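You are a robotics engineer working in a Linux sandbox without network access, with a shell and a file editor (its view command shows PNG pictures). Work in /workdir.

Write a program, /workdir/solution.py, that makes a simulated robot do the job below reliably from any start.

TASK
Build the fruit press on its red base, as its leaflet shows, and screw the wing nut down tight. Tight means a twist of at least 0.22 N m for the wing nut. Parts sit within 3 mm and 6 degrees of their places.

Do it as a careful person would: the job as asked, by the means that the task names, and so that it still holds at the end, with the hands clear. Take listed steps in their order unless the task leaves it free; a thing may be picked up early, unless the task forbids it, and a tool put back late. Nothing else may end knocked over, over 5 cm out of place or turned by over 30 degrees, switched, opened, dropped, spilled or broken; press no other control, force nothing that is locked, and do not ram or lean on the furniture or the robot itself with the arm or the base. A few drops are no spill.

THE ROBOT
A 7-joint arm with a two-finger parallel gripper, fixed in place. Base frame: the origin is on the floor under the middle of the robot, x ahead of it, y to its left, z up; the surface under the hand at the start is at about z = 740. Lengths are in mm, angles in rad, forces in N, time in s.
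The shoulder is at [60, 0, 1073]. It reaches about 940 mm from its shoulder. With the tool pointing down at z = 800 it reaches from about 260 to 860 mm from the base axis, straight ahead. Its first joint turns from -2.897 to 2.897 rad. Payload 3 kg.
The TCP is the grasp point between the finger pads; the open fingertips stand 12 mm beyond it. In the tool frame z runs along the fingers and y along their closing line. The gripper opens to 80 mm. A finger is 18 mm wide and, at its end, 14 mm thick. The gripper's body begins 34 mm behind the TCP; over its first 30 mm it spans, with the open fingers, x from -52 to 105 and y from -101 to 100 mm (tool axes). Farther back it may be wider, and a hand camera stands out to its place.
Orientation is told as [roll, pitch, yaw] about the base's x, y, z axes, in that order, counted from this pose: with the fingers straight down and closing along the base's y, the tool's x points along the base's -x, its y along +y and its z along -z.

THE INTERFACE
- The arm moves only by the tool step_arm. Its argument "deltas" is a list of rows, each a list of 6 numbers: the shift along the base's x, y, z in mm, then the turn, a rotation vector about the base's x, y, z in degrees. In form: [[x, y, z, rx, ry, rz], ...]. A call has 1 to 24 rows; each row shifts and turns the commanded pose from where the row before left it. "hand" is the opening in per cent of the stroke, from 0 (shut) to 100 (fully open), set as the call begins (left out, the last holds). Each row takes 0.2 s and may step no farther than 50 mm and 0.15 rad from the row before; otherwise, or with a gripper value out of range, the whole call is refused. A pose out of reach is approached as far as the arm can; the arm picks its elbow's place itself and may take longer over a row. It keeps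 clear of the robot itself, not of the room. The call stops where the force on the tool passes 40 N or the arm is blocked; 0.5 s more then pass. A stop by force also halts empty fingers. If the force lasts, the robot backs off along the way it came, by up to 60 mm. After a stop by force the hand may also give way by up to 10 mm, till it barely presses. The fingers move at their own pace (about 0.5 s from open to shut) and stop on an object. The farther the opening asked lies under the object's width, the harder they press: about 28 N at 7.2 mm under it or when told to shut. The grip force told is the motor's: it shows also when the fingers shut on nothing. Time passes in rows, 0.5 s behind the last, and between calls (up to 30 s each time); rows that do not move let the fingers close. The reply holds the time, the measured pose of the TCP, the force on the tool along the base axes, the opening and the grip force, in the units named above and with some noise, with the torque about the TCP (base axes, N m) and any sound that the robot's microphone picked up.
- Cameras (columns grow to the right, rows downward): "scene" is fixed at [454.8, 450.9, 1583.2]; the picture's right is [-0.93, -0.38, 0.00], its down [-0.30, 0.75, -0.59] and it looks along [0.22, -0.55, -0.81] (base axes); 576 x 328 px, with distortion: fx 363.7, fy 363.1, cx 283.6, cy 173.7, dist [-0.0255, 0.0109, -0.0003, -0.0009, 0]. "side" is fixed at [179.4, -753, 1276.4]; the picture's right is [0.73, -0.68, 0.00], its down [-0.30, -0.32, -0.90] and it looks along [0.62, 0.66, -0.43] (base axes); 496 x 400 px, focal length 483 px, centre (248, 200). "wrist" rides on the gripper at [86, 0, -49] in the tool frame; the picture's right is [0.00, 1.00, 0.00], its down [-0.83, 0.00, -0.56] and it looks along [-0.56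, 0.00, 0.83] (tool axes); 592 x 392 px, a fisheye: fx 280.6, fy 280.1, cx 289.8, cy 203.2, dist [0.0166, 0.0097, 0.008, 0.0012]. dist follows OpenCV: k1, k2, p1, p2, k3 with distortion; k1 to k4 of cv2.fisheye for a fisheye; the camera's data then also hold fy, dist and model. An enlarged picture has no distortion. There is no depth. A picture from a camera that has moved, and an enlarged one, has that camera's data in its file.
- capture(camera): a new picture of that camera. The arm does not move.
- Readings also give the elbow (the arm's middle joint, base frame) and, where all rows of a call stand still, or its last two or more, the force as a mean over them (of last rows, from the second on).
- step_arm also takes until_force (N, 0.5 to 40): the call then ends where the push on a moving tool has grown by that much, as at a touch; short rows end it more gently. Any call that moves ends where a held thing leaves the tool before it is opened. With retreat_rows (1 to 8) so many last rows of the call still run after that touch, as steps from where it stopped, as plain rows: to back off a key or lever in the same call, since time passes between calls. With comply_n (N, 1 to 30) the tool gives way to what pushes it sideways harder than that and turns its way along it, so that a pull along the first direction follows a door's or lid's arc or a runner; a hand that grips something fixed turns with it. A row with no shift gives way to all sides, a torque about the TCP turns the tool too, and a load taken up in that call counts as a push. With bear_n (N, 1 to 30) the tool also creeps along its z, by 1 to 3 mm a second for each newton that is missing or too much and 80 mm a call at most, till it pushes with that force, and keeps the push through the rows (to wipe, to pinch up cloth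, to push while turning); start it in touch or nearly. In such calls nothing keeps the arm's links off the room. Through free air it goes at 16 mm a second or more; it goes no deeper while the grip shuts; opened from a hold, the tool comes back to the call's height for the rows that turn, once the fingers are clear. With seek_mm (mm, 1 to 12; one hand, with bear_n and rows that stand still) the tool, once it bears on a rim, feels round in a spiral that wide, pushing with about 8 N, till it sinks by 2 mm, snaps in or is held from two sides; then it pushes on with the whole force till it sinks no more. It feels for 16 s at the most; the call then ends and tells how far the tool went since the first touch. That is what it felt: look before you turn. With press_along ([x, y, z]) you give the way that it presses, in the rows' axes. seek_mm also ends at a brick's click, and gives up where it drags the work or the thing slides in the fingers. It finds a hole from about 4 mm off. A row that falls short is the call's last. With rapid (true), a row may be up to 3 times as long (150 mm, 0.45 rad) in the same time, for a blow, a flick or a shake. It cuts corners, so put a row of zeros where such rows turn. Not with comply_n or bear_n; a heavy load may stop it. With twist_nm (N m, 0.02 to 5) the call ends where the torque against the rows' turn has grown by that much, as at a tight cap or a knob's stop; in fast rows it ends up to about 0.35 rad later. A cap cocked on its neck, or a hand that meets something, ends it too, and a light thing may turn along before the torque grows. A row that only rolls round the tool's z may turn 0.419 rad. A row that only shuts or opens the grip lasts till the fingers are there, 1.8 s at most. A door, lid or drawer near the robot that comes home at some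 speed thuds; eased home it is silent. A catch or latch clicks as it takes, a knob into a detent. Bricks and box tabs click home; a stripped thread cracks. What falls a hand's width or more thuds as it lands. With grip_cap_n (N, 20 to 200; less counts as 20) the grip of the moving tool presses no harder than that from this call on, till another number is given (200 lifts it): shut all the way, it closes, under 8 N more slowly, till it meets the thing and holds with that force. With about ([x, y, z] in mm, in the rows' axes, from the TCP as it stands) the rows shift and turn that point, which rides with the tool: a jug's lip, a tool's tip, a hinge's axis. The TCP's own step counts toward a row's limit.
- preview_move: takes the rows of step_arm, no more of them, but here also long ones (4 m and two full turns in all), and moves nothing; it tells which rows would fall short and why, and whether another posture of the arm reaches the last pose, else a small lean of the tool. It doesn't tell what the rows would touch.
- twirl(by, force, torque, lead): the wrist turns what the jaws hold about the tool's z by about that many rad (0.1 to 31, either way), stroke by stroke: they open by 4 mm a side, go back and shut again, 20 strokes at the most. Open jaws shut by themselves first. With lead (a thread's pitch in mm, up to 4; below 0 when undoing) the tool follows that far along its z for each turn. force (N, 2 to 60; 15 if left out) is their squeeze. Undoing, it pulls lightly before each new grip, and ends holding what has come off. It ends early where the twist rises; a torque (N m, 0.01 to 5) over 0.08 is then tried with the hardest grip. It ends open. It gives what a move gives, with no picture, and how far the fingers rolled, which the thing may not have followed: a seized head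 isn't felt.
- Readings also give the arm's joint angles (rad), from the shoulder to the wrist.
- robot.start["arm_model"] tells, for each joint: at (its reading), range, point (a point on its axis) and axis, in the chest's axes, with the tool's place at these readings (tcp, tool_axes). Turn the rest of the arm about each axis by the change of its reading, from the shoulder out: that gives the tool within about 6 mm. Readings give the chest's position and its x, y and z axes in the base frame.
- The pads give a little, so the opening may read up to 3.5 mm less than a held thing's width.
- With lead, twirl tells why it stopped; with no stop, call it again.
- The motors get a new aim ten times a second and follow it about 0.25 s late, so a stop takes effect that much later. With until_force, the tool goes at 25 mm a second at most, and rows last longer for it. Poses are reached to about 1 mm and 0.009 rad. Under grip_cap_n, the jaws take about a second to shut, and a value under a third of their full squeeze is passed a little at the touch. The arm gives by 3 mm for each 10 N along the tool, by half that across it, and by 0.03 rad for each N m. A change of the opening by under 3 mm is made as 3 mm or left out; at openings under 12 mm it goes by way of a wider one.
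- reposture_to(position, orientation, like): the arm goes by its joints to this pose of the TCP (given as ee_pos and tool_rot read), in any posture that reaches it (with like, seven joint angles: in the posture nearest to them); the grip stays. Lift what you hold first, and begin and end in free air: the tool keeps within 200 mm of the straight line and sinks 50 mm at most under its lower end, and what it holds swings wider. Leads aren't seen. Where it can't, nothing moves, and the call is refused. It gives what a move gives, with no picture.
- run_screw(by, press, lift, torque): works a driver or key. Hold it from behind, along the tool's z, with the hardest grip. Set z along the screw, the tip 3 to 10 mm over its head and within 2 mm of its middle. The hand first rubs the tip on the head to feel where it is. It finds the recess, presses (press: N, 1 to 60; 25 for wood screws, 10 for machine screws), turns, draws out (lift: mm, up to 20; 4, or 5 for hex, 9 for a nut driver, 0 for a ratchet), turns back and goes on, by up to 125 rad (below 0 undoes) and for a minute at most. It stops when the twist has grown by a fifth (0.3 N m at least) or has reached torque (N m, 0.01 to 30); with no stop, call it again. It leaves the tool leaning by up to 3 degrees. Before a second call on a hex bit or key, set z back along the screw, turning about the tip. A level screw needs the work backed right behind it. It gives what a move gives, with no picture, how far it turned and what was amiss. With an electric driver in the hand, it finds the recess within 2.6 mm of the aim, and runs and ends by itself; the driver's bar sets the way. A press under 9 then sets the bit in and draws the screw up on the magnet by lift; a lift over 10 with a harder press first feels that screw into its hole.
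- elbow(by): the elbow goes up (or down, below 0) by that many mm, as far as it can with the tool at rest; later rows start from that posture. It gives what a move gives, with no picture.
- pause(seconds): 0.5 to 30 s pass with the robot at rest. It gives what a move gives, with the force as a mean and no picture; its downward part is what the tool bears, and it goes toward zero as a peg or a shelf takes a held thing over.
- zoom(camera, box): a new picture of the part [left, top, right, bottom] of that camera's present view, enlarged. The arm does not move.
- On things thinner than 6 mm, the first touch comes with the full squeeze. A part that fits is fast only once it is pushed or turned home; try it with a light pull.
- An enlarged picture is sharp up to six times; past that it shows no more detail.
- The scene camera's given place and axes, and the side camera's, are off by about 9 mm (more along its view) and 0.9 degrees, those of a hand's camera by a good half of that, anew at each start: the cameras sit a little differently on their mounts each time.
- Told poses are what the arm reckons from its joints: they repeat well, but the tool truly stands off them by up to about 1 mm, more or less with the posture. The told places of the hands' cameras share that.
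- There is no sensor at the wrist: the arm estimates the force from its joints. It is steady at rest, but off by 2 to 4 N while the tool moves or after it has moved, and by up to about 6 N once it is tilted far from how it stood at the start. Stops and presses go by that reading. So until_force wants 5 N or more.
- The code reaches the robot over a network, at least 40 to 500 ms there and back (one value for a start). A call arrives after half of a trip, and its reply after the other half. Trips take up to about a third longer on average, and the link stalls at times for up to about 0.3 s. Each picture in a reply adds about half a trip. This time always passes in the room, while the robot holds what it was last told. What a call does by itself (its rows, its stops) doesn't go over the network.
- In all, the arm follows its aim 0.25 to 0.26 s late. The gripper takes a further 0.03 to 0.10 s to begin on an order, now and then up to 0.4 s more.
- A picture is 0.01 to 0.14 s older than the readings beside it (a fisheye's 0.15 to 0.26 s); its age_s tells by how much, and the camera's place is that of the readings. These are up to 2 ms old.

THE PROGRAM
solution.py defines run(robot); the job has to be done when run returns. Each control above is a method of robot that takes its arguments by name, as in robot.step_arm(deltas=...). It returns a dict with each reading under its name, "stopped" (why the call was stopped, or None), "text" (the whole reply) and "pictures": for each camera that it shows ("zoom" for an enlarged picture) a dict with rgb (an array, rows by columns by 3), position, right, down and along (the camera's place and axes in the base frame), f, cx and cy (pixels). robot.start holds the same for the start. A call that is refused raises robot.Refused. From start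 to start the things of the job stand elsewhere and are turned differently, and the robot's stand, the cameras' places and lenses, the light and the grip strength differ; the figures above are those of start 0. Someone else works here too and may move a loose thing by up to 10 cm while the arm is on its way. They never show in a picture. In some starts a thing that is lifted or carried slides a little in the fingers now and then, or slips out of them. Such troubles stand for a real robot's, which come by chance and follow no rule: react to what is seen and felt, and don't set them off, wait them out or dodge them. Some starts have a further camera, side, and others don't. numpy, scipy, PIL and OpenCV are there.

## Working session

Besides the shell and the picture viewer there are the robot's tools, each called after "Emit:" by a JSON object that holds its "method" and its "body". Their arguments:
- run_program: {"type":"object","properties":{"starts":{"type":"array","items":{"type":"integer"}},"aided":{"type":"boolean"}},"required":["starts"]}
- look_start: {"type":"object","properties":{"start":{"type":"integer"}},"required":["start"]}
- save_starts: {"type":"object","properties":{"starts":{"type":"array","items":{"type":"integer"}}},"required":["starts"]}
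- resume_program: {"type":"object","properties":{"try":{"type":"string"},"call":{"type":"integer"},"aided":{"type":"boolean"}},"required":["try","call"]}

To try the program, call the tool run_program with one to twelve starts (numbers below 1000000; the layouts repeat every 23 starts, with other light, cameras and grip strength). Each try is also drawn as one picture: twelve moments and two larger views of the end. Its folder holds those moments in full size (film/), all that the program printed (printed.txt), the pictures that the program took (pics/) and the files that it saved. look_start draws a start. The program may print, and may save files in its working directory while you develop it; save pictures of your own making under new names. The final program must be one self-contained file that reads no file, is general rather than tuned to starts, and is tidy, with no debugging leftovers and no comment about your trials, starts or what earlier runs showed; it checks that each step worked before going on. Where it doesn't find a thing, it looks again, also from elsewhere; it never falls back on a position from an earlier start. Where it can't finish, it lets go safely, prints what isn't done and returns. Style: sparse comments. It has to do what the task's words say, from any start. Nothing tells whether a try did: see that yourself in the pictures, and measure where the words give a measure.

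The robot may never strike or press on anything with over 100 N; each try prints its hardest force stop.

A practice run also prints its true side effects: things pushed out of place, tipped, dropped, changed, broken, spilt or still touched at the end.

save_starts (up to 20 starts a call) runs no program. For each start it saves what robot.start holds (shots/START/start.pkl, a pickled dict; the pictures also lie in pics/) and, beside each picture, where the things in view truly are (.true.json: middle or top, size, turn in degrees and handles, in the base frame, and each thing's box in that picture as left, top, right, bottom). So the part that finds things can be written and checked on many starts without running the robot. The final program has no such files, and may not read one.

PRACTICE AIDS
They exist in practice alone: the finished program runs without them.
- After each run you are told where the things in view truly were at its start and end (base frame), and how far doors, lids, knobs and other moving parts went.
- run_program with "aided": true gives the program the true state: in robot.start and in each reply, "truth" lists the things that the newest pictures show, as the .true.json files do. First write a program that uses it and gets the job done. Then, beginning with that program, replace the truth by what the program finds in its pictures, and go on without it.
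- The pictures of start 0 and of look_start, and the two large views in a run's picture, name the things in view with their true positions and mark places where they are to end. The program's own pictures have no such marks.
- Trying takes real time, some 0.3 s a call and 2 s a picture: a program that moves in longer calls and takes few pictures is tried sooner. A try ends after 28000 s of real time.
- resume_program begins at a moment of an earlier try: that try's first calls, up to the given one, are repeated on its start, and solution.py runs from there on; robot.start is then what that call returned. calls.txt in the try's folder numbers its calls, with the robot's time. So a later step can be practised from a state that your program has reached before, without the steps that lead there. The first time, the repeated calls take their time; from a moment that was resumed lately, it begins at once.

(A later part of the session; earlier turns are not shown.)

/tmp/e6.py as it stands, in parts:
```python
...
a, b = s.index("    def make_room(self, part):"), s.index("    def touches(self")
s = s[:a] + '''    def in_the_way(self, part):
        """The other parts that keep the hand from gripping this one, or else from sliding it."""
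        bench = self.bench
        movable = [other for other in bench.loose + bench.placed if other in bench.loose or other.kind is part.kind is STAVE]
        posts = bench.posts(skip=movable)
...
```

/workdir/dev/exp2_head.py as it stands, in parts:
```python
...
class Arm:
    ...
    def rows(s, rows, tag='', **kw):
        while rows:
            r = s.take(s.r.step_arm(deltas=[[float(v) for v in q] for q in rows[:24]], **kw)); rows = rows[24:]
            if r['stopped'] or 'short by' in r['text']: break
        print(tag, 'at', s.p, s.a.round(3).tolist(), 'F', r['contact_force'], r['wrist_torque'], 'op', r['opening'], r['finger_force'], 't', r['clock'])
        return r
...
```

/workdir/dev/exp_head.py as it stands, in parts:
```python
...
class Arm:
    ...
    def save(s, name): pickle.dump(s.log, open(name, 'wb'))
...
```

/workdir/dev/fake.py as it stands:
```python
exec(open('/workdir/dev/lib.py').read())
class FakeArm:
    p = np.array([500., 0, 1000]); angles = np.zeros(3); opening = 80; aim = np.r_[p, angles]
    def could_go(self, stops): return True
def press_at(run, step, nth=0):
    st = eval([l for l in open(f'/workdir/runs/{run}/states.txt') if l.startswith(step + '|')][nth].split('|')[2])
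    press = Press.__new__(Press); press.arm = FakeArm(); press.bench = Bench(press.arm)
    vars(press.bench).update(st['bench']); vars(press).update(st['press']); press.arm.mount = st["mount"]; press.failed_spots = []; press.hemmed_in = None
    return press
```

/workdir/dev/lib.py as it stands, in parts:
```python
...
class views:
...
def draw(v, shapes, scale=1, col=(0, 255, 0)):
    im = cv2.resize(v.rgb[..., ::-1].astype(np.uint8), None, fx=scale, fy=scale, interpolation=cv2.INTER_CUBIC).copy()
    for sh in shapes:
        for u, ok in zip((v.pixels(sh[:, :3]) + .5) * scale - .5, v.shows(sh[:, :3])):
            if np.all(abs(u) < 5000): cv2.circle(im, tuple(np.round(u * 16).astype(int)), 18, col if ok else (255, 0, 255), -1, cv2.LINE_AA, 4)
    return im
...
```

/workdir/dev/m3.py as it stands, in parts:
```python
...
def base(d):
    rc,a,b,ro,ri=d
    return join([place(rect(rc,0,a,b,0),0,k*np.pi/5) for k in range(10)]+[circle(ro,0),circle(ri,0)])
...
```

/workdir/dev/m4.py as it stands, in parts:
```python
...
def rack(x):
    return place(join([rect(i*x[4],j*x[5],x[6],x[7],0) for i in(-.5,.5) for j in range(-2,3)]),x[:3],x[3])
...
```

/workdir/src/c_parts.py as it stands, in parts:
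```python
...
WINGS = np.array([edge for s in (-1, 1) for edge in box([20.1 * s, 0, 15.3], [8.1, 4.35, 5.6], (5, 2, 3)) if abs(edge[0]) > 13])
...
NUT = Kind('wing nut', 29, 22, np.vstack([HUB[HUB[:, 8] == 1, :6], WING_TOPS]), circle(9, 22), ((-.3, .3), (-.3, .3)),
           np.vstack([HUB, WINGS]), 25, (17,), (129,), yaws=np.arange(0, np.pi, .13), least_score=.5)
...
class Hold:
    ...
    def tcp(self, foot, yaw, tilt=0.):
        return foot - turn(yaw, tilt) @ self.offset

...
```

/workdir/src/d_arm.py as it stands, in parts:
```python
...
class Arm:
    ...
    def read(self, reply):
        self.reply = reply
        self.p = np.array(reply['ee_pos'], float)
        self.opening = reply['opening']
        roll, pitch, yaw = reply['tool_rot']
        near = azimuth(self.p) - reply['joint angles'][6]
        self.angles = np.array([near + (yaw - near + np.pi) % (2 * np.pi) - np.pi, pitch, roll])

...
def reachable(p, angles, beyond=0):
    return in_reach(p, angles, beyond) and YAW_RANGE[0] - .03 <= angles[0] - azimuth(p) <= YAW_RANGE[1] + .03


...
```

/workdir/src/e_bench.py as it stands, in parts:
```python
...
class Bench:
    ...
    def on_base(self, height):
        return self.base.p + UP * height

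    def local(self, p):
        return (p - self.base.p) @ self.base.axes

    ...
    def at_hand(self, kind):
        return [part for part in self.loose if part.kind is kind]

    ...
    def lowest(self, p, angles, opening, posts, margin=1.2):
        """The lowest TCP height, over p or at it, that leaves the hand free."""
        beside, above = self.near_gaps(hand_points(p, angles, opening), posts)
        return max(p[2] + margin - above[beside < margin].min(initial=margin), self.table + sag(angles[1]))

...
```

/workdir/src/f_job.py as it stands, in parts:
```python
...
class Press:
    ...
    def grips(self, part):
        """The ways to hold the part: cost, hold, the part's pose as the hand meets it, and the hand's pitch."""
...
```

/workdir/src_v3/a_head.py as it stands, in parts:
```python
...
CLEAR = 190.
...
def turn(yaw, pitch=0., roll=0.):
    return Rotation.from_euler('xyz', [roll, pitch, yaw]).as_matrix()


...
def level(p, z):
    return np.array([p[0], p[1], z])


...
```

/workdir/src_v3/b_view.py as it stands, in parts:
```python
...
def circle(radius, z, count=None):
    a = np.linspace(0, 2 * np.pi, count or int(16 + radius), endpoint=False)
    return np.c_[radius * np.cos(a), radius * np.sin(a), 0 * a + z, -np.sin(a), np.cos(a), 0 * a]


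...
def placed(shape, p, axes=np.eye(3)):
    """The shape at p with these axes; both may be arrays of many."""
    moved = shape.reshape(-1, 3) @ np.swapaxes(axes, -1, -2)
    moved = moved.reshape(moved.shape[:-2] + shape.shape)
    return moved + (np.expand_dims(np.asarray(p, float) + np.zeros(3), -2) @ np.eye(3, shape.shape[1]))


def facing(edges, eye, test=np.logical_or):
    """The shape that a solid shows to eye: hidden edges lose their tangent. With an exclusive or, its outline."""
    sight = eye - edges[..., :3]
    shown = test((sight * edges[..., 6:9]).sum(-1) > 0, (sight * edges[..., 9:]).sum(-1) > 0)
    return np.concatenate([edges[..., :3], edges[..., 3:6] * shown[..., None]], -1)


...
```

Emit:
{"method": "run_program", "body": {"starts": [12,13,14,16,17,18]}}

```text
start 12: the program ran to its end; ended at 2046 s after 1549 calls; force stops 0; side effects: none; picture: runs/043_start12/film.png
truly, at the start (base frame, mm): oak stave middle [724.0, 168.0, 788.0], turned -168.0 degrees; oak stave middle [731.0, 131.0, 788.0], turned -168.0 degrees; oak stave middle [739.0, 93.0, 788.0], turned -168.0 degrees; oak stave middle [746.0, 56.0, 788.0], turned -168.0 degrees; oak stave middle [754.0, 19.0, 788.0], turned -168.0 degrees; oak stave middle [769.0, 177.0, 788.0], turned -168.0 degrees; oak stave middle [776.0, 140.0, 788.0], turned -168.0 degrees; oak stave middle [784.0, 102.0, 788.0], turned -168.0 degrees; oak stave middle [792.0, 65.0, 788.0], turned -168.0 degrees; oak stave middle [799.0, 28.0, 788.0], turned -168.0 degrees; strainer plate middle [444.0, -74.0, 748.0], turned 47.0 degrees; pressing plate middle [592.0, -238.0, 753.0], turned 121.0 degrees; pressing block middle [706.0, -290.0, 752.0], turned 5.0 degrees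; pressing block middle [414.0, -309.0, 752.0], turned -170.0 degrees; thrust collar middle [689.0, -174.0, 744.0], turned 148.0 degrees; top hoop middle [558.0, 331.0, 746.0], turned -26.0 degrees
truly, at the end (base frame, mm): oak stave middle [623.0, -27.0, 812.0], turned -144.0 degrees; oak stave middle [623.0, 27.0, 812.0], turned 144.0 degrees; oak stave middle [646.0, -44.0, 812.0], turned 73.0 degrees; oak stave middle [646.0, 44.0, 812.0], turned 107.0 degrees; oak stave middle [614.0, 0.0, 812.0], turned 0.0 degrees; oak stave middle [674.0, 43.0, 813.0], turned 72.0 degrees; oak stave middle [706.0, 0.0, 812.0], turned 0.0 degrees; oak stave middle [674.0, -44.0, 812.0], turned -72.0 degrees; oak stave middle [697.0, 27.0, 812.0], turned 36.0 degrees; oak stave middle [697.0, -27.0, 812.0], turned 144.0 degrees; strainer plate middle [660.0, 0.0, 778.0], turned 77.0 degrees; pressing plate middle [660.0, 0.0, 799.0], turned 151.0 degrees; pressing block middle [660.0, 0.0, 824.0], turned 30.0 degrees; pressing block middle [660.0, -1.0, 848.0], turned -122.0 degrees; thrust collar middle [660.0, 0.0, 864.0], turned 178.0 degrees; top hoop middle [660.0, -1.0, 854.0], turned -55.0 degrees
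strainer: it slipped out of the fingers; trying again
stave 1: it slipped out of the fingers; trying again
stave 4: it slipped out of the fingers; trying again
stave 10: it slipped out of the fingers; trying again
stave 9: it slipped out of the fingers; trying again
pressing block 1: it slipped out of the fingers; trying again
pressing block 2: it slipped out of the fingers; trying again
thrust collar: it slipped out of the fingers; trying again
wing nut: it slipped out of the fingers; trying again
The press is built and its wing nut is tight.

start 13: the program ran to its end; ended at 1545 s after 1170 calls; force stops 0; side effects: none; picture: runs/043_start13/film.png
truly, at the start (base frame, mm): oak stave middle [687.0, 148.0, 788.0], turned 174.0 degrees; oak stave middle [684.0, 111.0, 788.0], turned 174.0 degrees; oak stave middle [680.0, 73.0, 788.0], turned 174.0 degrees; oak stave middle [676.0, 35.0, 788.0], turned 174.0 degrees; oak stave middle [672.0, -3.0, 788.0], turned 174.0 degrees; oak stave middle [733.0, 144.0, 788.0], turned 174.0 degrees; oak stave middle [729.0, 106.0, 788.0], turned 174.0 degrees; oak stave middle [725.0, 68.0, 788.0], turned 174.0 degrees; oak stave middle [722.0, 30.0, 788.0], turned 174.0 degrees; oak stave middle [718.0, -7.0, 788.0], turned 174.0 degrees; strainer plate middle [566.0, -280.0, 748.0], turned 3.0 degrees; pressing plate middle [712.0, -249.0, 753.0], turned -91.0 degrees; pressing block middle [465.0, -99.0, 752.0], turned 120.0 degrees; pressing block middle [738.0, -490.0, 752.0], turned 175.0 degrees; thrust collar middle [660.0, -387.0, 744.0], turned 109.0 degrees; top hoop middle [507.0, 111.0, 746.0], turned -32.0 degrees
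truly, at the end (base frame, mm): oak stave middle [624.0, -56.0, 812.0], turned 72.0 degrees; oak stave middle [573.0, -127.0, 812.0], turned -144.0 degrees; oak stave middle [647.0, -72.0, 812.0], turned -144.0 degrees; oak stave middle [596.0, -143.0, 812.0], turned -108.0 degrees; oak stave middle [564.0, -100.0, 812.0], turned -180.0 degrees; oak stave middle [656.0, -100.0, 812.0], turned -180.0 degrees; oak stave middle [624.0, -144.0, 812.0], turned -72.0 degrees; oak stave middle [573.0, -73.0, 812.0], turned 144.0 degrees; oak stave middle [647.0, -127.0, 812.0], turned -36.0 degrees; oak stave middle [596.0, -56.0, 812.0], turned 108.0 degrees; strainer plate middle [610.0, -100.0, 778.0], turned 14.0 degrees; pressing plate middle [611.0, -100.0, 799.0], turned -89.0 degrees; pressing block middle [611.0, -99.0, 824.0], turned 125.0 degrees; pressing block middle [611.0, -100.0, 848.0], turned 165.0 degrees; thrust collar middle [610.0, -100.0, 864.0], turned 125.0 degrees; top hoop middle [610.0, -99.0, 853.0], turned -48.0 degrees
strainer: it slipped out of the fingers; trying again
stave 1: it slipped out of the fingers; trying again
stave 9: it slipped out of the fingers; trying again
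stave 10: it slipped out of the fingers; trying again
pressing plate: it slipped out of the fingers; trying again
top hoop: it slipped out of the fingers; trying again
top hoop: it slipped out of the fingers; trying again
pressing block 1: it slipped out of the fingers; trying again
pressing block 2: it slipped out of the fingers; trying again
thrust collar: it slipped out of the fingers; trying again
The press is built and its wing nut is tight.

start 14: the program ran to its end; ended at 3542 s after 2647 calls; force stops 0; side effects: none; picture: runs/043_start14/film.png
truly, at the start (base frame, mm): oak stave middle [794.0, 165.0, 788.0], turned 178.0 degrees; oak stave middle [793.0, 127.0, 788.0], turned 178.0 degrees; oak stave middle [792.0, 89.0, 788.0], turned 178.0 degrees; oak stave middle [790.0, 51.0, 788.0], turned 178.0 degrees; oak stave middle [789.0, 13.0, 788.0], turned 178.0 degrees; oak stave middle [840.0, 163.0, 788.0], turned 178.0 degrees; oak stave middle [839.0, 125.0, 788.0], turned 178.0 degrees; oak stave middle [838.0, 87.0, 788.0], turned 178.0 degrees; oak stave middle [836.0, 49.0, 788.0], turned 178.0 degrees; oak stave middle [835.0, 11.0, 788.0], turned 178.0 degrees; strainer plate middle [632.0, 5.0, 748.0], turned 84.0 degrees; pressing plate middle [622.0, -191.0, 753.0], turned -37.0 degrees; pressing block middle [588.0, -85.0, 752.0], turned 65.0 degrees; pressing block middle [486.0, -172.0, 752.0], turned -141.0 degrees; thrust collar middle [644.0, -333.0, 744.0], turned 126.0 degrees; top hoop middle [651.0, 298.0, 746.0], turned -120.0 degrees
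truly, at the end (base frame, mm): oak stave middle [673.0, -127.0, 812.0], turned -144.0 degrees; oak stave middle [673.0, -73.0, 812.0], turned 144.0 degrees; oak stave middle [747.0, -73.0, 812.0], turned -144.0 degrees; oak stave middle [747.0, -127.0, 812.0], turned 144.0 degrees; oak stave middle [696.0, -57.0, 812.0], turned 108.0 degrees; oak stave middle [724.0, -56.0, 812.0], turned 73.0 degrees; oak stave middle [725.0, 153.0, 765.0], turned 141.0 degrees; oak stave middle [889.0, 23.0, 745.0], turned -174.0 degrees; oak stave middle [696.0, -144.0, 812.0], turned -108.0 degrees; oak stave middle [664.0, -100.0, 812.0], turned 180.0 degrees; strainer plate middle [710.0, -100.0, 778.0], turned 98.0 degrees; pressing plate middle [622.0, -191.0, 753.0], turned -37.0 degrees; pressing block middle [588.0, -85.0, 752.0], turned 65.0 degrees; pressing block middle [482.0, -174.0, 752.0], turned -136.0 degrees; thrust collar middle [644.0, -333.0, 744.0], turned 126.0 degrees; top hoop middle [651.0, 298.0, 746.0], turned -120.0 degrees
stave 1: it slipped out of the fingers; trying again
stave 2: it slipped out of the fingers; trying again
stave 3: it slipped out of the fingers; trying again
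stave 4: it slipped out of the fingers; trying again
stave 6: it slipped out of the fingers; trying again
stave 8: it slipped out of the fingers; trying again
stave 9: it is not where it was seen; trying again
stave 9: it is not where it was seen; trying again
stave 9: the hand touched something on its way down; trying again
stave 9: the hand touched something on its way down; trying again
stave 9: it is not where it was seen; trying again
stave 9: it is not where it was seen; trying again
stave 9: it is not where it was seen; trying again
stave 9: the hand touched something on its way down; trying again
stave 9: the hand touched something on its way down; trying again
stave 9: the hand touched something on its way down; trying again
stave 9: the hand touched something on its way down; trying again
stave 9: the hand touched something on its way down; trying again
stave 9: the hand touched something on its way down; trying again
stave 9: the hand touched something on its way down; trying again
Stopped: stave 9 failed again and again. Not done: stave 9, stave 10, pressing plate, top hoop, pressing block 1, pressing block 2, thrust collar, wing nut, tightening the wing nut

start 16: the program ran to its end; ended at 15674 s after 8428 calls; force stops 0; side effects: none; picture: runs/043_start16/film.png
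truly, at the start (base frame, mm): oak stave middle [659.0, 385.0, 788.0], turned -171.0 degrees; oak stave middle [665.0, 347.0, 788.0], turned -171.0 degrees; oak stave middle [671.0, 310.0, 788.0], turned -171.0 degrees; oak stave middle [677.0, 272.0, 788.0], turned -171.0 degrees; oak stave middle [683.0, 234.0, 788.0], turned -171.0 degrees; oak stave middle [705.0, 392.0, 788.0], turned -171.0 degrees; oak stave middle [711.0, 354.0, 788.0], turned -171.0 degrees; oak stave middle [717.0, 317.0, 788.0], turned -171.0 degrees; oak stave middle [723.0, 279.0, 788.0], turned -171.0 degrees; oak stave middle [729.0, 242.0, 788.0], turned -171.0 degrees; strainer plate middle [453.0, -92.0, 748.0], turned -168.0 degrees; pressing plate middle [716.0, 110.0, 753.0], turned -129.0 degrees; pressing block middle [715.0, -193.0, 752.0], turned -168.0 degrees; pressing block middle [479.0, 139.0, 752.0], turned -72.0 degrees; thrust collar middle [652.0, -127.0, 744.0], turned -127.0 degrees; top hoop middle [482.0, 358.0, 746.0], turned 34.0 degrees
truly, at the end (base frame, mm): oak stave middle [573.0, 177.0, 812.0], turned 145.0 degrees; oak stave middle [624.0, 107.0, 812.0], turned 109.0 degrees; oak stave middle [647.0, 123.0, 813.0], turned -36.0 degrees; oak stave middle [596.0, 106.0, 812.0], turned 72.0 degrees; oak stave middle [564.0, 150.0, 812.0], turned -180.0 degrees; oak stave middle [624.0, 194.0, 812.0], turned -108.0 degrees; oak stave middle [656.0, 150.0, 812.0], turned 0.0 degrees; oak stave middle [573.0, 123.0, 812.0], turned -143.0 degrees; oak stave middle [647.0, 177.0, 813.0], turned 36.0 degrees; oak stave middle [596.0, 194.0, 812.0], turned 108.0 degrees; strainer plate middle [610.0, 150.0, 778.0], turned -150.0 degrees; pressing plate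 middle [610.0, 150.0, 799.0], turned -115.0 degrees; pressing block middle [610.0, 150.0, 848.0], turned -130.0 degrees; pressing block middle [609.0, 150.0, 824.0], turned -53.0 degrees; thrust collar middle [611.0, 150.0, 864.0], turned -87.0 degrees; top hoop middle [610.0, 150.0, 854.0], turned 6.0 degrees
 block 2: it slipped out of the fingers; trying again
pressing block 2: it is not where it was seen; trying again
thrust collar: it slipped out of the fingers; trying again
thrust collar: it slipped out of the fingers; trying again
wing nut: it slipped out of the fingers; trying again
tightening the wing nut: the nut does not show on the spindle; trying again
tightening the wing nut: the nut does not show on the spindle; trying again
tightening the wing nut: the nut does not show on the spindle; trying again
tightening the wing nut: the nut does not show on the spindle; trying again
tightening the wing nut: the nut does not show on the spindle; trying again
tightening the wing nut: the nut does not show on the spindle; trying again
tightening the wing nut: the nut does not show on the spindle; trying again
tightening the wing nut: the nut does not show on the spindle; trying again
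tightening the wing nut: the nut does not show on the spindle; trying again
tightening the wing nut: the nut does not show on the spindle; trying again
tightening the wing nut: the nut does not show on the spindle; trying again
tightening the wing nut: the nut does not show on the spindle; trying again
tightening the wing nut: the nut does not show on the spindle; trying again
tightening the wing nut: the nut does not show on the spindle; trying again
tightening the wing nut: the nut does not show on the spindle; trying again
tightening the wing nut: the nut does not show on the spindle; trying again
tightening the wing nut: the nut does not show on the spindle; trying again
tightening the wing nut: the nut does not show on the spindle; trying again
tightening the wing nut: the nut does not show on the spindle; trying again
tightening the wing nut: the nut does not show on the spindle; trying again
tightening the wing nut: the nut does not show on the spindle; trying again
tightening the wing nut: the nut does not show on the spindle; trying again
tightening the wing nut: the nut does not show on the spindle; trying again
tightening the wing nut: the nut does not show on the spindle; trying again
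tightening the wing nut: the nut does not show on the spindle; trying again
tightening the wing nut: the nut does not show on the spindle; trying again
tightening the wing nut: the nut does not show on the spindle; trying again
tightening the wing nut: the nut does not show on the spindle; trying again
Stopped: wing nut failed again and again. Not done: wing nut, tightening the wing nut

start 17: the program ran to its end; ended at 1579 s after 1170 calls; force stops 0; side effects: none; picture: runs/043_start17/film.png
truly, at the start (base frame, mm): oak stave middle [388.0, 696.0, 788.0], turned -134.0 degrees; oak stave middle [415.0, 669.0, 788.0], turned -134.0 degrees; oak stave middle [442.0, 643.0, 788.0], turned -134.0 degrees; oak stave middle [469.0, 616.0, 788.0], turned -134.0 degrees; oak stave middle [497.0, 590.0, 788.0], turned -134.0 degrees; oak stave middle [420.0, 729.0, 788.0], turned -134.0 degrees; oak stave middle [447.0, 702.0, 788.0], turned -134.0 degrees; oak stave middle [474.0, 676.0, 788.0], turned -134.0 degrees; oak stave middle [502.0, 649.0, 788.0], turned -134.0 degrees; oak stave middle [529.0, 622.0, 788.0], turned -134.0 degrees; strainer plate middle [823.0, 316.0, 748.0], turned -179.0 degrees; pressing plate middle [412.0, 432.0, 753.0], turned 21.0 degrees; pressing block middle [539.0, 192.0, 752.0], turned 7.0 degrees; pressing block middle [725.0, 444.0, 752.0], turned -103.0 degrees; thrust collar middle [629.0, 306.0, 744.0], turned 160.0 degrees; top hoop middle [261.0, 563.0, 746.0], turned -46.0 degrees
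truly, at the end (base frame, mm): oak stave middle [579.0, 446.0, 812.0], turned -27.0 degrees; oak stave middle [530.0, 421.0, 812.0], turned -99.0 degrees; oak stave middle [544.0, 512.0, 812.0], turned -99.0 degrees; oak stave middle [558.0, 426.0, 813.0], turned -63.0 degrees; oak stave middle [505.0, 434.0, 813.0], turned -135.0 degrees; oak stave middle [517.0, 508.0, 812.0], turned 117.0 degrees; oak stave middle [570.0, 499.0, 812.0], turned 45.0 degrees; oak stave middle [492.0, 460.0, 812.0], turned -170.0 degrees; oak stave middle [583.0, 474.0, 813.0], turned 9.0 degrees; oak stave middle [497.0, 487.0, 813.0], turned 153.0 degrees; strainer plate middle [537.0, 467.0, 778.0], turned -171.0 degrees; pressing plate middle [537.0, 466.0, 799.0], turned 20.0 degrees; pressing block middle [538.0, 466.0, 848.0], turned 24.0 degrees; pressing block middle [537.0, 467.0, 824.0], turned -105.0 degrees; thrust collar middle [537.0, 467.0, 864.0], turned -153.0 degrees; top hoop middle [538.0, 467.0, 854.0], turned -78.0 degrees
strainer: it slipped out of the fingers; trying again
strainer: it slipped out of the fingers; trying again
strainer: it slipped out of the fingers; trying again
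stave 5: it slipped out of the fingers; trying again
stave 10: it slipped out of the fingers; trying again
pressing plate: it slipped out of the fingers; trying again
pressing plate: it slipped out of the fingers; trying again
top hoop: it slipped out of the fingers; trying again
pressing block 1: it slipped out of the fingers; trying again
pressing block 2: it slipped out of the fingers; trying again
thrust collar: it slipped out of the fingers; trying again
wing nut: it slipped out of the fingers; trying again
The press is built and its wing nut is tight.

start 18: the program ran to its end; ended at 3366 s after 2305 calls; force stops 0; side effects: none; picture: runs/043_start18/film.png
truly, at the start (base frame, mm): oak stave middle [719.0, 112.0, 788.0], turned -176.0 degrees; oak stave middle [721.0, 74.0, 788.0], turned -176.0 degrees; oak stave middle [724.0, 36.0, 788.0], turned -176.0 degrees; oak stave middle [726.0, -2.0, 788.0], turned -176.0 degrees; oak stave middle [729.0, -40.0, 788.0], turned -176.0 degrees; oak stave middle [765.0, 115.0, 788.0], turned -176.0 degrees; oak stave middle [767.0, 77.0, 788.0], turned -176.0 degrees; oak stave middle [770.0, 39.0, 788.0], turned -176.0 degrees; oak stave middle [772.0, 1.0, 788.0], turned -176.0 degrees; oak stave middle [775.0, -37.0, 788.0], turned -176.0 degrees; strainer plate middle [535.0, -243.0, 748.0], turned -124.0 degrees; pressing plate middle [525.0, -141.0, 753.0], turned 92.0 degrees; pressing block middle [718.0, -276.0, 752.0], turned 169.0 degrees; pressing block middle [725.0, -357.0, 752.0], turned 148.0 degrees; thrust collar middle [651.0, -366.0, 744.0], turned -65.0 degrees; top hoop middle [515.0, 201.0, 746.0], turned -40.0 degrees
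truly, at the end (base frame, mm): oak stave middle [623.0, -177.0, 812.0], turned -144.0 degrees; oak stave middle [674.0, -106.0, 812.0], turned 72.0 degrees; oak stave middle [698.0, -177.0, 813.0], turned -35.0 degrees; oak stave middle [646.0, -194.0, 813.0], turned -108.0 degrees; oak stave middle [614.0, -150.0, 812.0], turned -180.0 degrees; oak stave middle [706.0, -150.0, 812.0], turned -1.0 degrees; oak stave middle [674.0, -194.0, 812.0], turned -72.0 degrees; oak stave middle [623.0, -123.0, 812.0], turned -36.0 degrees; oak stave middle [697.0, -123.0, 812.0], turned 36.0 degrees; oak stave middle [645.0, -106.0, 812.0], turned 108.0 degrees; strainer plate middle [660.0, -150.0, 778.0], turned -130.0 degrees; pressing plate middle [660.0, -150.0, 799.0], turned 93.0 degrees; pressing block middle [660.0, -150.0, 824.0], turned -88.0 degrees; pressing block middle [660.0, -150.0, 848.0], turned 155.0 degrees; thrust collar middle [660.0, -150.0, 864.0], turned -55.0 degrees; top hoop middle [661.0, -150.0, 853.0], turned -71.0 degrees
stave 2: it slipped out of the fingers; trying again
stave 2: it slipped out of the fingers; trying again
stave 3: it slipped out of the fingers; trying again
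stave 3: it slipped out of the fingers; trying again
stave 3: it slipped out of the fingers; trying again
stave 4: it slipped out of the fingers; trying again
stave 5: it is not where it was seen; trying again
stave 6: it slipped out of the fingers; trying again
stave 6: it slipped out of the fingers; trying again
stave 6: it slipped out of the fingers; trying again
stave 7: it slipped out of the fingers; trying again
stave 7: it slipped out of the fingers; trying again
stave 8: it slipped out of the fingers; trying again
pressing plate: it slipped out of the fingers; trying again
pressing block 1: it is not where it was seen; trying again
thrust collar: it slipped out of the fingers; trying again
wing nut: there is no way to grip it; trying again
wing nut: there is no way to grip it; trying again
wing nut: there is no way to grip it; trying again
wing nut: there is no way to grip it; trying again
wing nut: there is no way to grip it; trying again
wing nut: there is no way to grip it; trying again
wing nut: there is no way to grip it; trying again
wing nut: there is no way to grip it; trying again
wing nut: there is no way to grip it; trying again
wing nut: there is no way to grip it; trying again
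wing nut: there is no way to grip it; trying again
wing nut: there is no way to grip it; trying again
wing nut: there is no way to grip it; trying again
wing nut: there is no way to grip it; trying again
Stopped: wing nut failed again and again. Not done: wing nut, tightening the wing nut
```

```bash
cd /workdir; echo == 16; grep -v preview runs/043_start16/log.txt | cut -c1-230 | grep -n "DROP wing" ; grep -v preview runs/043_start16/log.txt | cut -c1-230 | awk '/DROP wing/{f=1} f' | head -50; echo == 18;  grep -v preview runs/043_start18/log.txt | cut -c1-230 | tail -70 | head -30
```

```text
== 16
== 18
[223 2002] grip pressing block 0.0 [  0.   0. -19.] 0.0 [ 726.84 -355.6   759.79] [-0.52  0.    0.  ] 64 20.0
[224 2006] last look pressing block [-1.25  0.35] 0.75 0.83
[225 2017] held pressing block [ 0.51  0.   -0.14] -0.1 deg 1.00
[225 2017] release [ 659.8 -148.9  874.6] 47.7 of 48.3
[226 2028] seat pressing block 0.63
[226 2028] grip thrust collar 0.0 [  0.   0. -14.] 0.0 [ 652.45 -365.07  754.79] [-0.52  0.    0.  ] 46 20.0
[227 2032] last look thrust collar [-0.43  0.51] 0.75 0.82
[227 2032] DROP thrust collar [  1.27  -0.23 190.31]
[227 2032] MISSED thrust collar it slipped out of the fingers
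[228 2047] seat thrust collar 0.69
[228 2047] found thrust collar [ 660.43 -148.97  860.79] 0.0 0.0 0.0 0.0
[228 2047] drag wing nut [ 783.35 -119.25  751.79] [ 791.3  -111.75  780.91] [2.94 0.3  0.  ] [-11.03  22.44   0.  ]
[236 2136] examined wing nut [ 777.3  -104.17  751.79] [([777.1, -103.7, 751.6], 0.05, 0.78), ([777.1, -103.7, 751.6], 0.05, 0.78), ([780.0, -104.5, 750.7], 0.24, 0.62)]
[236 2136] found wing nut [ 777.51 -103.99  740.79] 1.049475269376786 0.0 0.0 0.7799466388190687
[236 2136] MISSED wing nut there is no way to grip it
[239 2179] unwind [1.403, 0.26, -1.597, 2.194, 0.38, 0.778, -0.265]
[239 2179] repostured [ 467.5  -101.3  1140.6    -0.24    0.      0.01] [-0.323, -0.435, 0.066, 2.335, 0.035, 1.243, -0.031]
[244 2233] examined wing nut [ 777.05 -103.97  751.79] [([777.4, -104.4, 751.7], 0.04, 0.79), ([777.2, -104.3, 751.6], 0.06, 0.78), ([779.9, -105.3, 751.5], 0.2, 0.64)]
[244 2233] found wing nut [ 777.83 -104.5   740.79] 1.0416678021526702 0.0 0.0 0.7874918073103588
[244 2233] MISSED wing nut there is no way to grip it
[252 2314] examined wing nut [ 777.44 -104.68  751.79] [([777.4, -104.5, 751.4], 0.03, 0.78), ([777.2, -104.1, 751.5], 0.06, 0.77), ([780.1, -105.3, 751.0], 0.24, 0.61)]
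[252 2314] found wing nut [ 777.74 -104.39  740.79] 1.030569302809572 0.0 0.0 0.7763458901185472
[252 2314] MISSED wing nut there is no way to grip it
[260 2394] examined wing nut [ 777.4  -104.52  751.79] [([777.3, -103.9, 751.7], 0.05, 0.76), ([777.4, -104.7, 751.9], 0.05, 0.66), ([780.2, -105.3, 751.3], 0.25, 0.6)]
[260 2394] found wing nut [ 777.66 -104.27  740.79] 1.0502488014260352 0.0 0.0 0.7617652827948439
[260 2394] MISSED wing nut there is no way to grip it
[268 2482] examined wing nut [ 777.14 -104.38  751.79] [([777.2, -103.5, 751.6], 0.05, 0.8), ([777.5, -104.2, 751.8], 0.02, 0.72), ([779.4, -104.9, 752.0], 0.17, 0.64)]
[268 2482] found wing nut [ 777.63 -103.94  740.79] 1.0508637782035963 0.0 0.0 0.8038791317510273
[268 2482] MISSED wing nut there is no way to grip it
[276 2572] examined wing nut [ 776.94 -104.04  751.79] [([777.0, -103.5, 751.1], 0.06, 0.76), ([777.4, -103.8, 751.1], 0.02, 0.73), ([779.2, -104.6, 750.9], 0.17, 0.65)]
```

```bash
cd /workdir; grep -h "wing nut\|stock" runs/043_start18/log.txt | cut -c1-260 | head -8; echo; grep -h "wing nut\|stock" runs/035_start18/log.txt runs/039_start18/log.txt | cut -c1-260 | head -14; echo; grep -n "preview" runs/043_start18/log.txt | cut -c1-120 | awk '{print $1,$2,$4,$5,$6,$7,$8,$9,$10}' | cut -d: -f2- | uniq -c | tail -8; echo == 16; wc -l runs/043_start16/log.txt; grep -v preview runs/043_start16/log.txt | cut -c1-230 | grep -n "DROP" | tail -3
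```

```text
[17 69] stock [('hoop', [514.7, 201.1], 0.96), ('plate', [525.0, -141.1], 0.93), ('strainer', [535.7, -242.5], 0.93), ('block', [718.0, -272.8], 0.97), ('block', [726.8, -355.6], 0.97), ('collar', [652.4, -365.1], 0.98), ('nut', [783.3, -119.2], 0.77)]
[228 2047] drag wing nut [ 783.35 -119.25  751.79] [ 791.3  -111.75  780.91] [2.94 0.3  0.  ] [-11.03  22.44   0.  ]
[236 2136] examined wing nut [ 777.3  -104.17  751.79] [([777.1, -103.7, 751.6], 0.05, 0.78), ([777.1, -103.7, 751.6], 0.05, 0.78), ([780.0, -104.5, 750.7], 0.24, 0.62)]
[236 2136] found wing nut [ 777.51 -103.99  740.79] 1.049475269376786 0.0 0.0 0.7799466388190687
[236 2136] MISSED wing nut there is no way to grip it
[244 2233] examined wing nut [ 777.05 -103.97  751.79] [([777.4, -104.4, 751.7], 0.04, 0.79), ([777.2, -104.3, 751.6], 0.06, 0.78), ([779.9, -105.3, 751.5], 0.2, 0.64)]
[244 2233] found wing nut [ 777.83 -104.5   740.79] 1.0416678021526702 0.0 0.0 0.7874918073103588
[244 2233] MISSED wing nut there is no way to grip it

[17 65] stock [('hoop', [515.1, 201.3], 0.96), ('plate', [525.4, -140.7], 0.92), ('strainer', [535.6, -242.5], 0.93), ('block', [726.9, -355.3], 0.97), ('block', [718.5, -273.1], 0.97), ('collar', [652.1, -364.9], 0.98), ('nut', [783.9, -119.3], 0.76)]
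[18 79] grip wing nut 10.4 [  0.   0. -17.] 0.0 [ 783.91 -119.33  757.6 ] [-0.51  0.    0.  ] 72.5 1.87
[18 79] grip wing nut 10.2 [  0.   0. -17.] 0.0 [ 783.91 -119.33  757.6 ] [-0.51  0.    0.  ] 72.5 2.03
[19 91] last look wing nut [-0.29 -0.1 ] 0.79 0.77
[27 157] examined wing nut [570.88  29.96 751.6 ] [([569.9, 30.7, 752.0], 0.03, 0.76), ([569.7, 30.9, 752.0], 0.04, 0.75), ([570.0, 30.8, 752.2], 3.1, 0.51)]
[27 157] found wing nut [570.16  30.88 740.6 ] 1.6088379160717667 0.0 0.0 0.7631683673631702
[75 632] grip wing nut 0.6 [  0.   0. -17.] 0.0 [570.16  30.88 757.6 ] [1.61 0.   0.  ] 41 20.0
[76 639] last look wing nut [0.03 0.37] 0.72 0.59
[77 653] held wing nut [ 0.55  0.   -0.31] 0.8 deg 0.85
[17 68] stock [('hoop', [515.2, 201.0], 0.96), ('plate', [525.7, -141.2], 0.92), ('strainer', [536.0, -242.7], 0.9), ('block', [727.1, -355.3], 0.97), ('block', [718.4, -273.2], 0.96), ('collar', [652.4, -365.1], 0.98), ('nut', [784.3, -119.6], 0.76)]
[18 83] grip wing nut 12.0 [  0.     0.   -18.54] -0.1 [ 784.33 -119.59  759.08] [-0.52 -0.1   0.  ] 72.5 1.65
[19 96] last look wing nut [-0.73  0.42] 0.83 0.74
[27 166] examined wing nut [ 783.4  -120.    751.54] [([783.1, -119.5, 751.1], 0.03, 0.78), ([782.2, -119.3, 752.7], 0.12, 0.68), ([783.7, -120.0, 751.4], 0.04, 0.67)]
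[27 166] found wing nut [ 783.49 -119.55  740.54] 1.0386894676008307 0.0 0.0 0.780943000290476

      2 [34 216] (row 21: joint 6 at its end
      2 [34 216] (row 20: joint 6 at its end
== 16
758 runs/043_start16/log.txt
220:[191 1600] DROP pressing block 1 [  0.37   0.4  195.51]
226:[193 1622] DROP pressing block 2 [  31.97 -128.5   203.51]
245:[214 1835] DROP thrust collar [  40.07 -278.3   204.21]
```

```bash
cd /workdir; cat dev/lib.py; cat > dev/t_nut18.py <<'EOF'
exec(open('/workdir/dev/fake.py').read())
for run in '043_start18', '035_start18', '039_start18':
    press = press_at(run, 'strainer'); b = press.bench
    nut = b.at_hand(NUT)[0]
    print(run, 'nut', b.local(nut.p), nut.yaw, 'base', b.base.p, b.base.yaw, 'rack', b.local(b.rack.p), b.rack.yaw)
    posts = b.posts(skip=[nut]); rows = []
    for cost, hold, pose, pitch in press.grips(nut):
        p, angles = hold.tcp(pose.p, pose.yaw, pose.tilt), (pose.yaw, pitch, 0.)
        ok = reachable(p, angles, 10), reachable(level(p, b.table + CLEAR), angles)
        opening = min(hold.width + 8, 80)
        raised = level(p, b.lowest(p, angles, opening, posts, 1.5))
        room = b.room(raised, angles, opening, posts); wall = b.room(raised, angles, opening, np.zeros((0, 4)))
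        if all(ok) and raised[2] - p[2] < 8: rows.append((round(room, 1), round(wall, 1), round(raised[2] - p[2], 1), np.round(angles, 2), hold.offset, round(hold.spin, 2), round(cost, 1)))
    for r in sorted(rows, key=lambda r: -r[0])[:7]: print('  ', *r)
EOF
python3 dev/t_nut18.py
```

```text
import glob, pickle, json, sys, time
for _n in sorted(glob.glob('/workdir/src/[a-%s]_*.py' % globals().get('UPTO', 'y'))): exec(compile(open(_n).read(), _n, 'exec'))
np.set_printoptions(precision=2, suppress=True, linewidth=220)
sys.path.append('/workdir'); from mont import mont
class views:
    def __init__(self, run):
        self.L = pickle.load(open(run + '/views.pkl', 'rb')); self.F = sorted(glob.glob(run + '/pics/*_zoom.png'), key=lambda f: int(f.split('/')[-1].split('_')[0]))
    def __len__(self): return min(len(self.L), len(self.F))
    def __getitem__(self, i):
        if isinstance(i, slice): return [self[k] for k in range(*i.indices(len(self)))]
        d, f = self.L[i], self.F[i]
        v = View(dict(d['pic'], rgb=cv2.imread(f)[..., ::-1]), d['tcp'], d['opening'], d['mount']); v.d = d; v.file = f
        return v
def truth(s):
    out = []
    for f in glob.glob('/workdir/shots/%d/pics/*.true.json' % s):
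        for t in json.load(open(f))['things']:
            if not any(t['centre'] == o['centre'] for o in out): out.append(t)
    return out
def draw(v, shapes, scale=1, col=(0, 255, 0)):
    im = cv2.resize(v.rgb[..., ::-1].astype(np.uint8), None, fx=scale, fy=scale, interpolation=cv2.INTER_CUBIC).copy()
    for sh in shapes:
        for u, ok in zip((v.pixels(sh[:, :3]) + .5) * scale - .5, v.shows(sh[:, :3])):
            if np.all(abs(u) < 5000): cv2.circle(im, tuple(np.round(u * 16).astype(int)), 18, col if ok else (255, 0, 255), -1, cv2.LINE_AA, 4)
    return im
def dbg(*a): print(*a)
M1 = np.array([-2.85,-0.53,2.92,0.32,0.15,0.22])
def old(png, opening=80, mount=M1):
    d = json.load(open(png[:-4] + '.json')); d['rgb'] = cv2.imread(png)[..., ::-1]
    told = Rotation.from_matrix(np.array([d[k] for k in ('right', 'down', 'along')]).T).as_matrix()
    tcp = np.array(d['position']) - told @ CAMERA_AXES.T @ CAMERA_AT
    return View(d, tcp, opening, np.r_[CAMERA_AXES @ mount[:3], mount[3:]] if CAMFRAME else mount)
CAMFRAME = True
043_start18 nut [122.95  29.6    0.  ] 0.9804207428627016 base [ 660.43 -148.97  740.79] 0.0009696781210796348 rack [ 86.37 186.58   0.  ] 0.06624706796801336
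   0.9 0.9 0.0 [2.55 0.3  0.  ] [  5.    -0.   -19.12] -1.57 15.9
   -1.5 -1.5 5.3 [ 0.98 -0.2   0.  ] [ 24.    -0.   -18.55] 0.0 23.3
   -2.0 -2.0 4.4 [-2.16  0.2   0.  ] [-24.    -0.   -18.55] 0.0 27.6
   -5.5 -5.5 3.9 [-2.16  0.1   0.  ] [-24.    -0.   -17.84] 0.0 26.2
   -5.5 -5.5 3.9 [ 0.98 -0.1   0.  ] [ 24.    -0.   -17.84] 0.0 21.9
   -5.9 -5.9 7.9 [2.55 0.2  0.  ] [  5.    -0.   -18.55] -1.57 14.5
   -6.1 -6.1 0.0 [2.55 0.2  0.  ] [ -0.    -0.   -18.55] -1.57 7.0
035_start18 nut [123.58  29.43   0.  ] 1.0609867690012187 base [ 660.38 -148.96  740.6 ] 0.001643590616237554 rack [ 86.85 186.64   0.  ] 0.06613108617074963
   3.4 6.4 0.0 [-0.51  0.    0.  ] [  5.  -0. -17.] -1.57 10.8
   2.8 3.6 0.0 [-0.51 -0.1   0.  ] [ -5.    -0.   -17.84] -1.57 12.2
   2.0 2.0 0.0 [-0.51  0.    0.  ] [ -0.  -0. -17.] -1.57 3.3
   1.5 8.4 0.8 [-0.51 -0.1   0.  ] [ -0.    -0.   -17.84] -1.57 4.7
   0.6 0.6 0.0 [-0.51  0.1   0.  ] [  5.    -0.   -17.84] -1.57 12.2
   -2.3 -2.3 0.0 [-0.51  0.    0.  ] [ -5.  -0. -17.] -1.57 10.8
   -3.8 -3.8 0.0 [-0.51  0.1   0.  ] [ -0.    -0.   -17.84] -1.57 4.7
039_start18 nut [123.85  29.23   0.  ] 1.048113750133158 base [ 660.52 -148.98  740.54] 0.001262716370581826 rack [ 86.45 186.59   0.  ] 0.06669437873937742
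   4.8 5.2 0.0 [-0.52  0.    0.  ] [  5.  -0. -17.] -1.57 10.8
   2.3 2.3 0.0 [-0.52 -0.1   0.  ] [ -5.    -0.   -17.84] -1.57 12.2
   1.6 7.0 0.7 [-0.52 -0.1   0.  ] [ -0.    -0.   -17.84] -1.57 4.7
   0.9 0.9 0.0 [-0.52  0.    0.  ] [ -0.  -0. -17.] -1.57 3.3
   -0.6 -0.6 0.0 [-0.52  0.1   0.  ] [  5.    -0.   -17.84] -1.57 12.2
   -3.5 -3.5 0.0 [-0.52  0.    0.  ] [ -5.  -0. -17.] -1.57 10.8
   -4.9 -4.9 0.0 [-0.52  0.1   0.  ] [ -0.    -0.   -17.84] -1.57 4.7
```

```bash
cd /workdir; ls runs/043_start18/pics | sed -n '1,5p;230,240p'; python3 - <<'EOF'
from PIL import Image
import glob
fs = sorted(glob.glob('/workdir/runs/043_start18/pics/*zoom*.png'))
ims = [Image.open(fs[i]).resize((400,400)) for i in (9,10,229,230,231,232)]
m = Image.new('RGB', (1200, 800))
for i, im in enumerate(ims): m.paste(im, (400*(i%3), 400*(i//3)))
m.save('/tmp/m.png')
EOF
```

```text
000_scene.json
000_scene.png
000_side.json
000_side.png
000_wrist.json
1649_zoom.png
1656_zoom.json
1656_zoom.png
1668_zoom.json
1668_zoom.png
1679_zoom.json
1679_zoom.png
1684_zoom.json
1684_zoom.png
1696_zoom.json
1696_zoom.png
```

```bash
cd /workdir; grep -v preview runs/043_start16/log.txt | cut -c1-230 | awk '/grip wing/{f=1} f' | head -42
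```

```text
[234 1999] grip wing nut 0.1 [  0.   0. -17.] 0.0 [547.46 480.2  755.59] [0.51 0.   0.  ] 41 20.0
[235 2003] last look wing nut [ 0.08 -0.76] 0.59 0.77
[235 2003]   ! 2010.9 [548.6 479.6 943.1] ['heard: thud', 'stopped in row 1: the held thing left the tool; the commanded pose is now the measured one']
[235 2003] MISSED wing nut it slipped out of the fingers
[243 2048] examined wing nut [547.97 478.67 749.59] [([547.8, 478.5, 749.8], 0.04, 0.75), ([547.9, 478.6, 749.8], 0.03, 0.75), ([549.7, 479.8, 748.3], 0.2, 0.54)]
[243 2048] found wing nut [547.74 478.88 738.59] 3.757756520249645 0.0 0.0 0.7510522581022573
[243 2048] grip wing nut 0.1 [  0.   0. -17.] 0.0 [547.74 478.88 755.59] [0.62 0.   0.  ] 41 20.0
[244 2067] last look wing nut [ 0.  -0.1] 0.74 0.7
[245 2080] held wing nut [0.75 0.   0.  ] 1.0 deg 0.85
[245 2080] release [610.3 149.2 894.8] 22.7 of 32.5
[246 2092] nut 139.04840115985044 0.02392502047893763 0.93 0.79
[247 2108] nut 138.19637322595463 -0.06388971857977466 0.5 0.35
[248 2123] nut 137.0809448886346 -0.02970259213080584 0.47 0.46
[249 2138] nut 135.85398708565546 0.03686712235943124 0.41 0.44
[250 2154] nut 135.63576755787935 -0.05842742017860991 0.48 0.42
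[251 2169] nut 133.84201172569513 0.012419211721619527 0.48 0.49
[252 2184] nut 133.6646234001463 -0.05868958810173708 0.52 0.44
[253 2200] nut 132.91794108823362 0.018904885685718797 0.59 0.44
[254 2215] nut 132.33991470867377 -0.054111645667602515 0.52 0.51
[255 2230] nut 130.2112226070498 0.01830346740995492 0.44 0.33
[256 2263] nut 129.86508673850545 0.058964067972333334 0.44 0.28
[257 2300] nut 133.1899279514031 -0.06391466552007041 0.39 0.44
[257 2300] MISSED tightening the wing nut the nut does not show on the spindle
[260 2314] unwind [2.503, 0.546, -2.253, 2.555, 0.595, 0.819, -0.435]
[260 2314] repostured [ 465.1   110.3  1138.7     0.26   -0.     -0.  ] [0.106, -0.438, 0.14, 2.34, 0.059, 1.236, -0.051]
[265 2362] examined wing nut [610.08 149.06 879.2 ] [([609.7, 148.8, 879.7], 0.04, 0.7), ([609.7, 148.7, 879.7], 0.04, 0.69), ([611.1, 148.9, 879.6], 0.1, 0.65)]
[269 2410] examined wing nut [734.51 249.34 767.91] [([784.8, 225.2, 758.6], 1.06, 0.37), ([734.9, 250.3, 767.7], 1.01, 0.18)]
[273 2435] examined wing nut [551.81 117.98 757.78] [([551.8, 118.1, 757.8], 1.44, 0.29)]
[280 2513] unwind [2.068, 0.349, -1.845, 2.304, 0.501, 0.778, -0.356]
[280 2513] repostured [ 465.5   110.2  1138.5     0.27    0.      0.  ] [0.106, -0.436, 0.138, 2.339, 0.063, 1.237, -0.056]
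[281 2523] examined wing nut [610.86 149.5  879.97] [([610.0, 148.8, 879.3], 0.03, 0.73), ([610.0, 148.9, 879.3], 0.03, 0.72), ([612.2, 149.3, 879.2], 0.2, 0.58)]
[281 2523] found wing nut [610.31 148.97 868.27] 1.702069855635063 0.0 0.0 0.7259841145181877
[282 2557] nut 141.0588610449775 0.13944567613241876 0.24 0.23
[282 2557] MISSED tightening the wing nut the nut does not show on the spindle
[290 2610] examined wing nut [611.75 148.21 880.27] [([609.8, 148.8, 879.6], 0.04, 0.68), ([611.1, 148.6, 879.8], 0.1, 0.62), ([613.6, 149.6, 879.5], 0.34, 0.49)]
[294 2655] examined wing nut [735.74 272.8  763.4 ] [([735.6, 272.7, 763.0], 0.99, 0.19)]
[298 2680] examined wing nut [798.53  66.31 756.43] [([798.0, 67.0, 757.8], 2.04, 0.34)]
[301 2721] unwind [2.384, 0.351, -1.983, 2.354, 0.475, 0.773, -0.339]
[301 2721] repostured [ 465.6   109.8  1139.      0.26    0.      0.  ] [0.105, -0.435, 0.136, 2.337, 0.065, 1.241, -0.054]
[306 2776] examined wing nut [610.74 149.6  879.57] [([609.9, 148.9, 879.4], 0.04, 0.68), ([609.9, 149.0, 879.5], 0.04, 0.68), ([612.5, 149.4, 879.4], 0.24, 0.56)]
[310 2825] examined wing nut [550.19 179.84 755.53] [([550.0, 179.4, 755.4], 1.74, 0.32)]
[314 2861] examined wing nut [751.14 273.01 778.96] [([752.9, 273.6, 776.0], 1.86, 0.27), ([751.7, 272.9, 778.5], 1.29, 0.19)]
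```

```bash
cd /workdir; for d in runs/03[458]_* runs/043_*; do grep "\] nut " $d/log.txt | head -14 | awk -v d=$(basename $d) '{s=s" "$6} END{if(NR)print d, s}'; done; cat > /tmp/v.py <<'EOF'
exec(open('/workdir/dev/fake.py').read())
V = views('/workdir/runs/043_start16'); press = press_at('043_start16', 'wing nut'); b = press.bench
ims=[]
for i,h in ((246,139.0),(247,138.2),(249,136),(252,133.4),(255,130.2),(257,129.6)):
    v = V[i]; foot = b.on_base(h); yaw = v.d['angles'][0]
    sh = np.vstack([placed(circle(11.6, 22), foot), facing(placed(WINGS, foot, turn(yaw)), v.eye, np.logical_xor)])
    sh = sh[sh[:,3:].any(1)]
    ims.append(cv2.resize(draw(v, [sh], 1), (440, 440)))
cv2.imwrite('/tmp/m.png', np.vstack([np.hstack(ims[:3]), np.hstack(ims[3:])]))
EOF
python3 /tmp/v.py
```

```text
034_start12  0.89 0.77 0.8 0.72 0.79 0.71 0.75 0.77 0.77 0.73 0.66 0.65 0.51
034_start15  0.72 0.69 0.67 0.73 0.7 0.68 0.72 0.7 0.71 0.66 0.68 0.67 0.57
034_start17  0.86 0.73 0.76 0.82 0.78 0.81 0.78 0.8 0.78 0.72 0.68 0.7 0.71 0.55
034_start22  0.78 0.8 0.87 0.77 0.81 0.81 0.83 0.81 0.85 0.75 0.75 0.68 0.66
035_start18  0.77 0.78 0.72 0.71 0.77 0.68 0.76 0.84 0.7 0.67 0.68 0.61 0.66
035_start2  0.76 0.77 0.78 0.71 0.77 0.74 0.84 0.76 0.67 0.56 0.61 0.58 0.69
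035_start20  0.85 0.58 0.58 0.57 0.59 0.56 0.57 0.59 0.54 0.48 0.78 0.51 0.52 0.44
035_start21  0.93 0.78 0.81 0.75 0.86 0.82 0.7 0.73 0.89 0.74 0.65 0.75 0.61
038_start23  0.88 0.75 0.82 0.76 0.81 0.79 0.77 0.77 0.73 0.68 0.69 0.71 0.72
038_start24  0.7 0.71 0.75 0.72 0.74 0.72 0.78 0.83 0.73 0.68 0.71 0.64 0.62
038_start25  0.78 0.59 0.54 0.55 0.55 0.64 0.53 0.53 0.48 0.5 0.48 0.44 0.41
038_start26  0.85 0.67 0.77 0.78 0.75 0.65 0.79 0.76 0.65 0.66 0.61 0.64 0.64
038_start27  0.91 0.81 0.75 0.82 0.67 0.77 0.69 0.75 0.74 0.7 0.6 0.65 0.5
038_start28  0.58 0.82 0.77 0.82 0.78 0.8 0.79 0.82 0.81 0.79 0.74 0.71 0.65
038_start29  0.8 0.71 0.61 0.65 0.64 0.68 0.72 0.68 0.77 0.69 0.69 0.67 0.5 0.59
038_start30  0.8 0.74 0.76 0.72 0.69 0.74 0.82 0.75 0.75 0.67 0.61 0.66 0.68
038_start31  0.92 0.6 0.68 0.59 0.59 0.75 0.63 0.57 0.57 0.67 0.59 0.54 0.58
038_start32  0.88 0.61 0.62 0.67 0.75 0.57 0.56 0.67 0.57 0.55 0.71 0.56 0.65 0.72
038_start33  0.94 0.73 0.68 0.63 0.66 0.61 0.64 0.69 0.63 0.58 0.58 0.56 0.52
038_start34  0.91 0.76 0.78 0.75 0.74 0.83 0.77 0.8 0.83 0.72 0.74 0.65 0.67
043_start12  0.88 0.73 0.67 0.65 0.71 0.72 0.7 0.7 0.74 0.64 0.59 0.58 0.57 0.76
043_start13  0.88 0.55 0.63 0.59 0.51 0.7 0.46 0.53 0.43 0.51 0.43 0.47 0.49
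043_start16  0.93 0.5 0.47 0.41 0.48 0.48 0.52 0.59 0.52 0.44 0.44 0.39 0.24 0.24
043_start17  0.85 0.78 0.79 0.85 0.81 0.8 0.82 0.84 0.85 0.78 0.75 0.68 0.72 0.56
```

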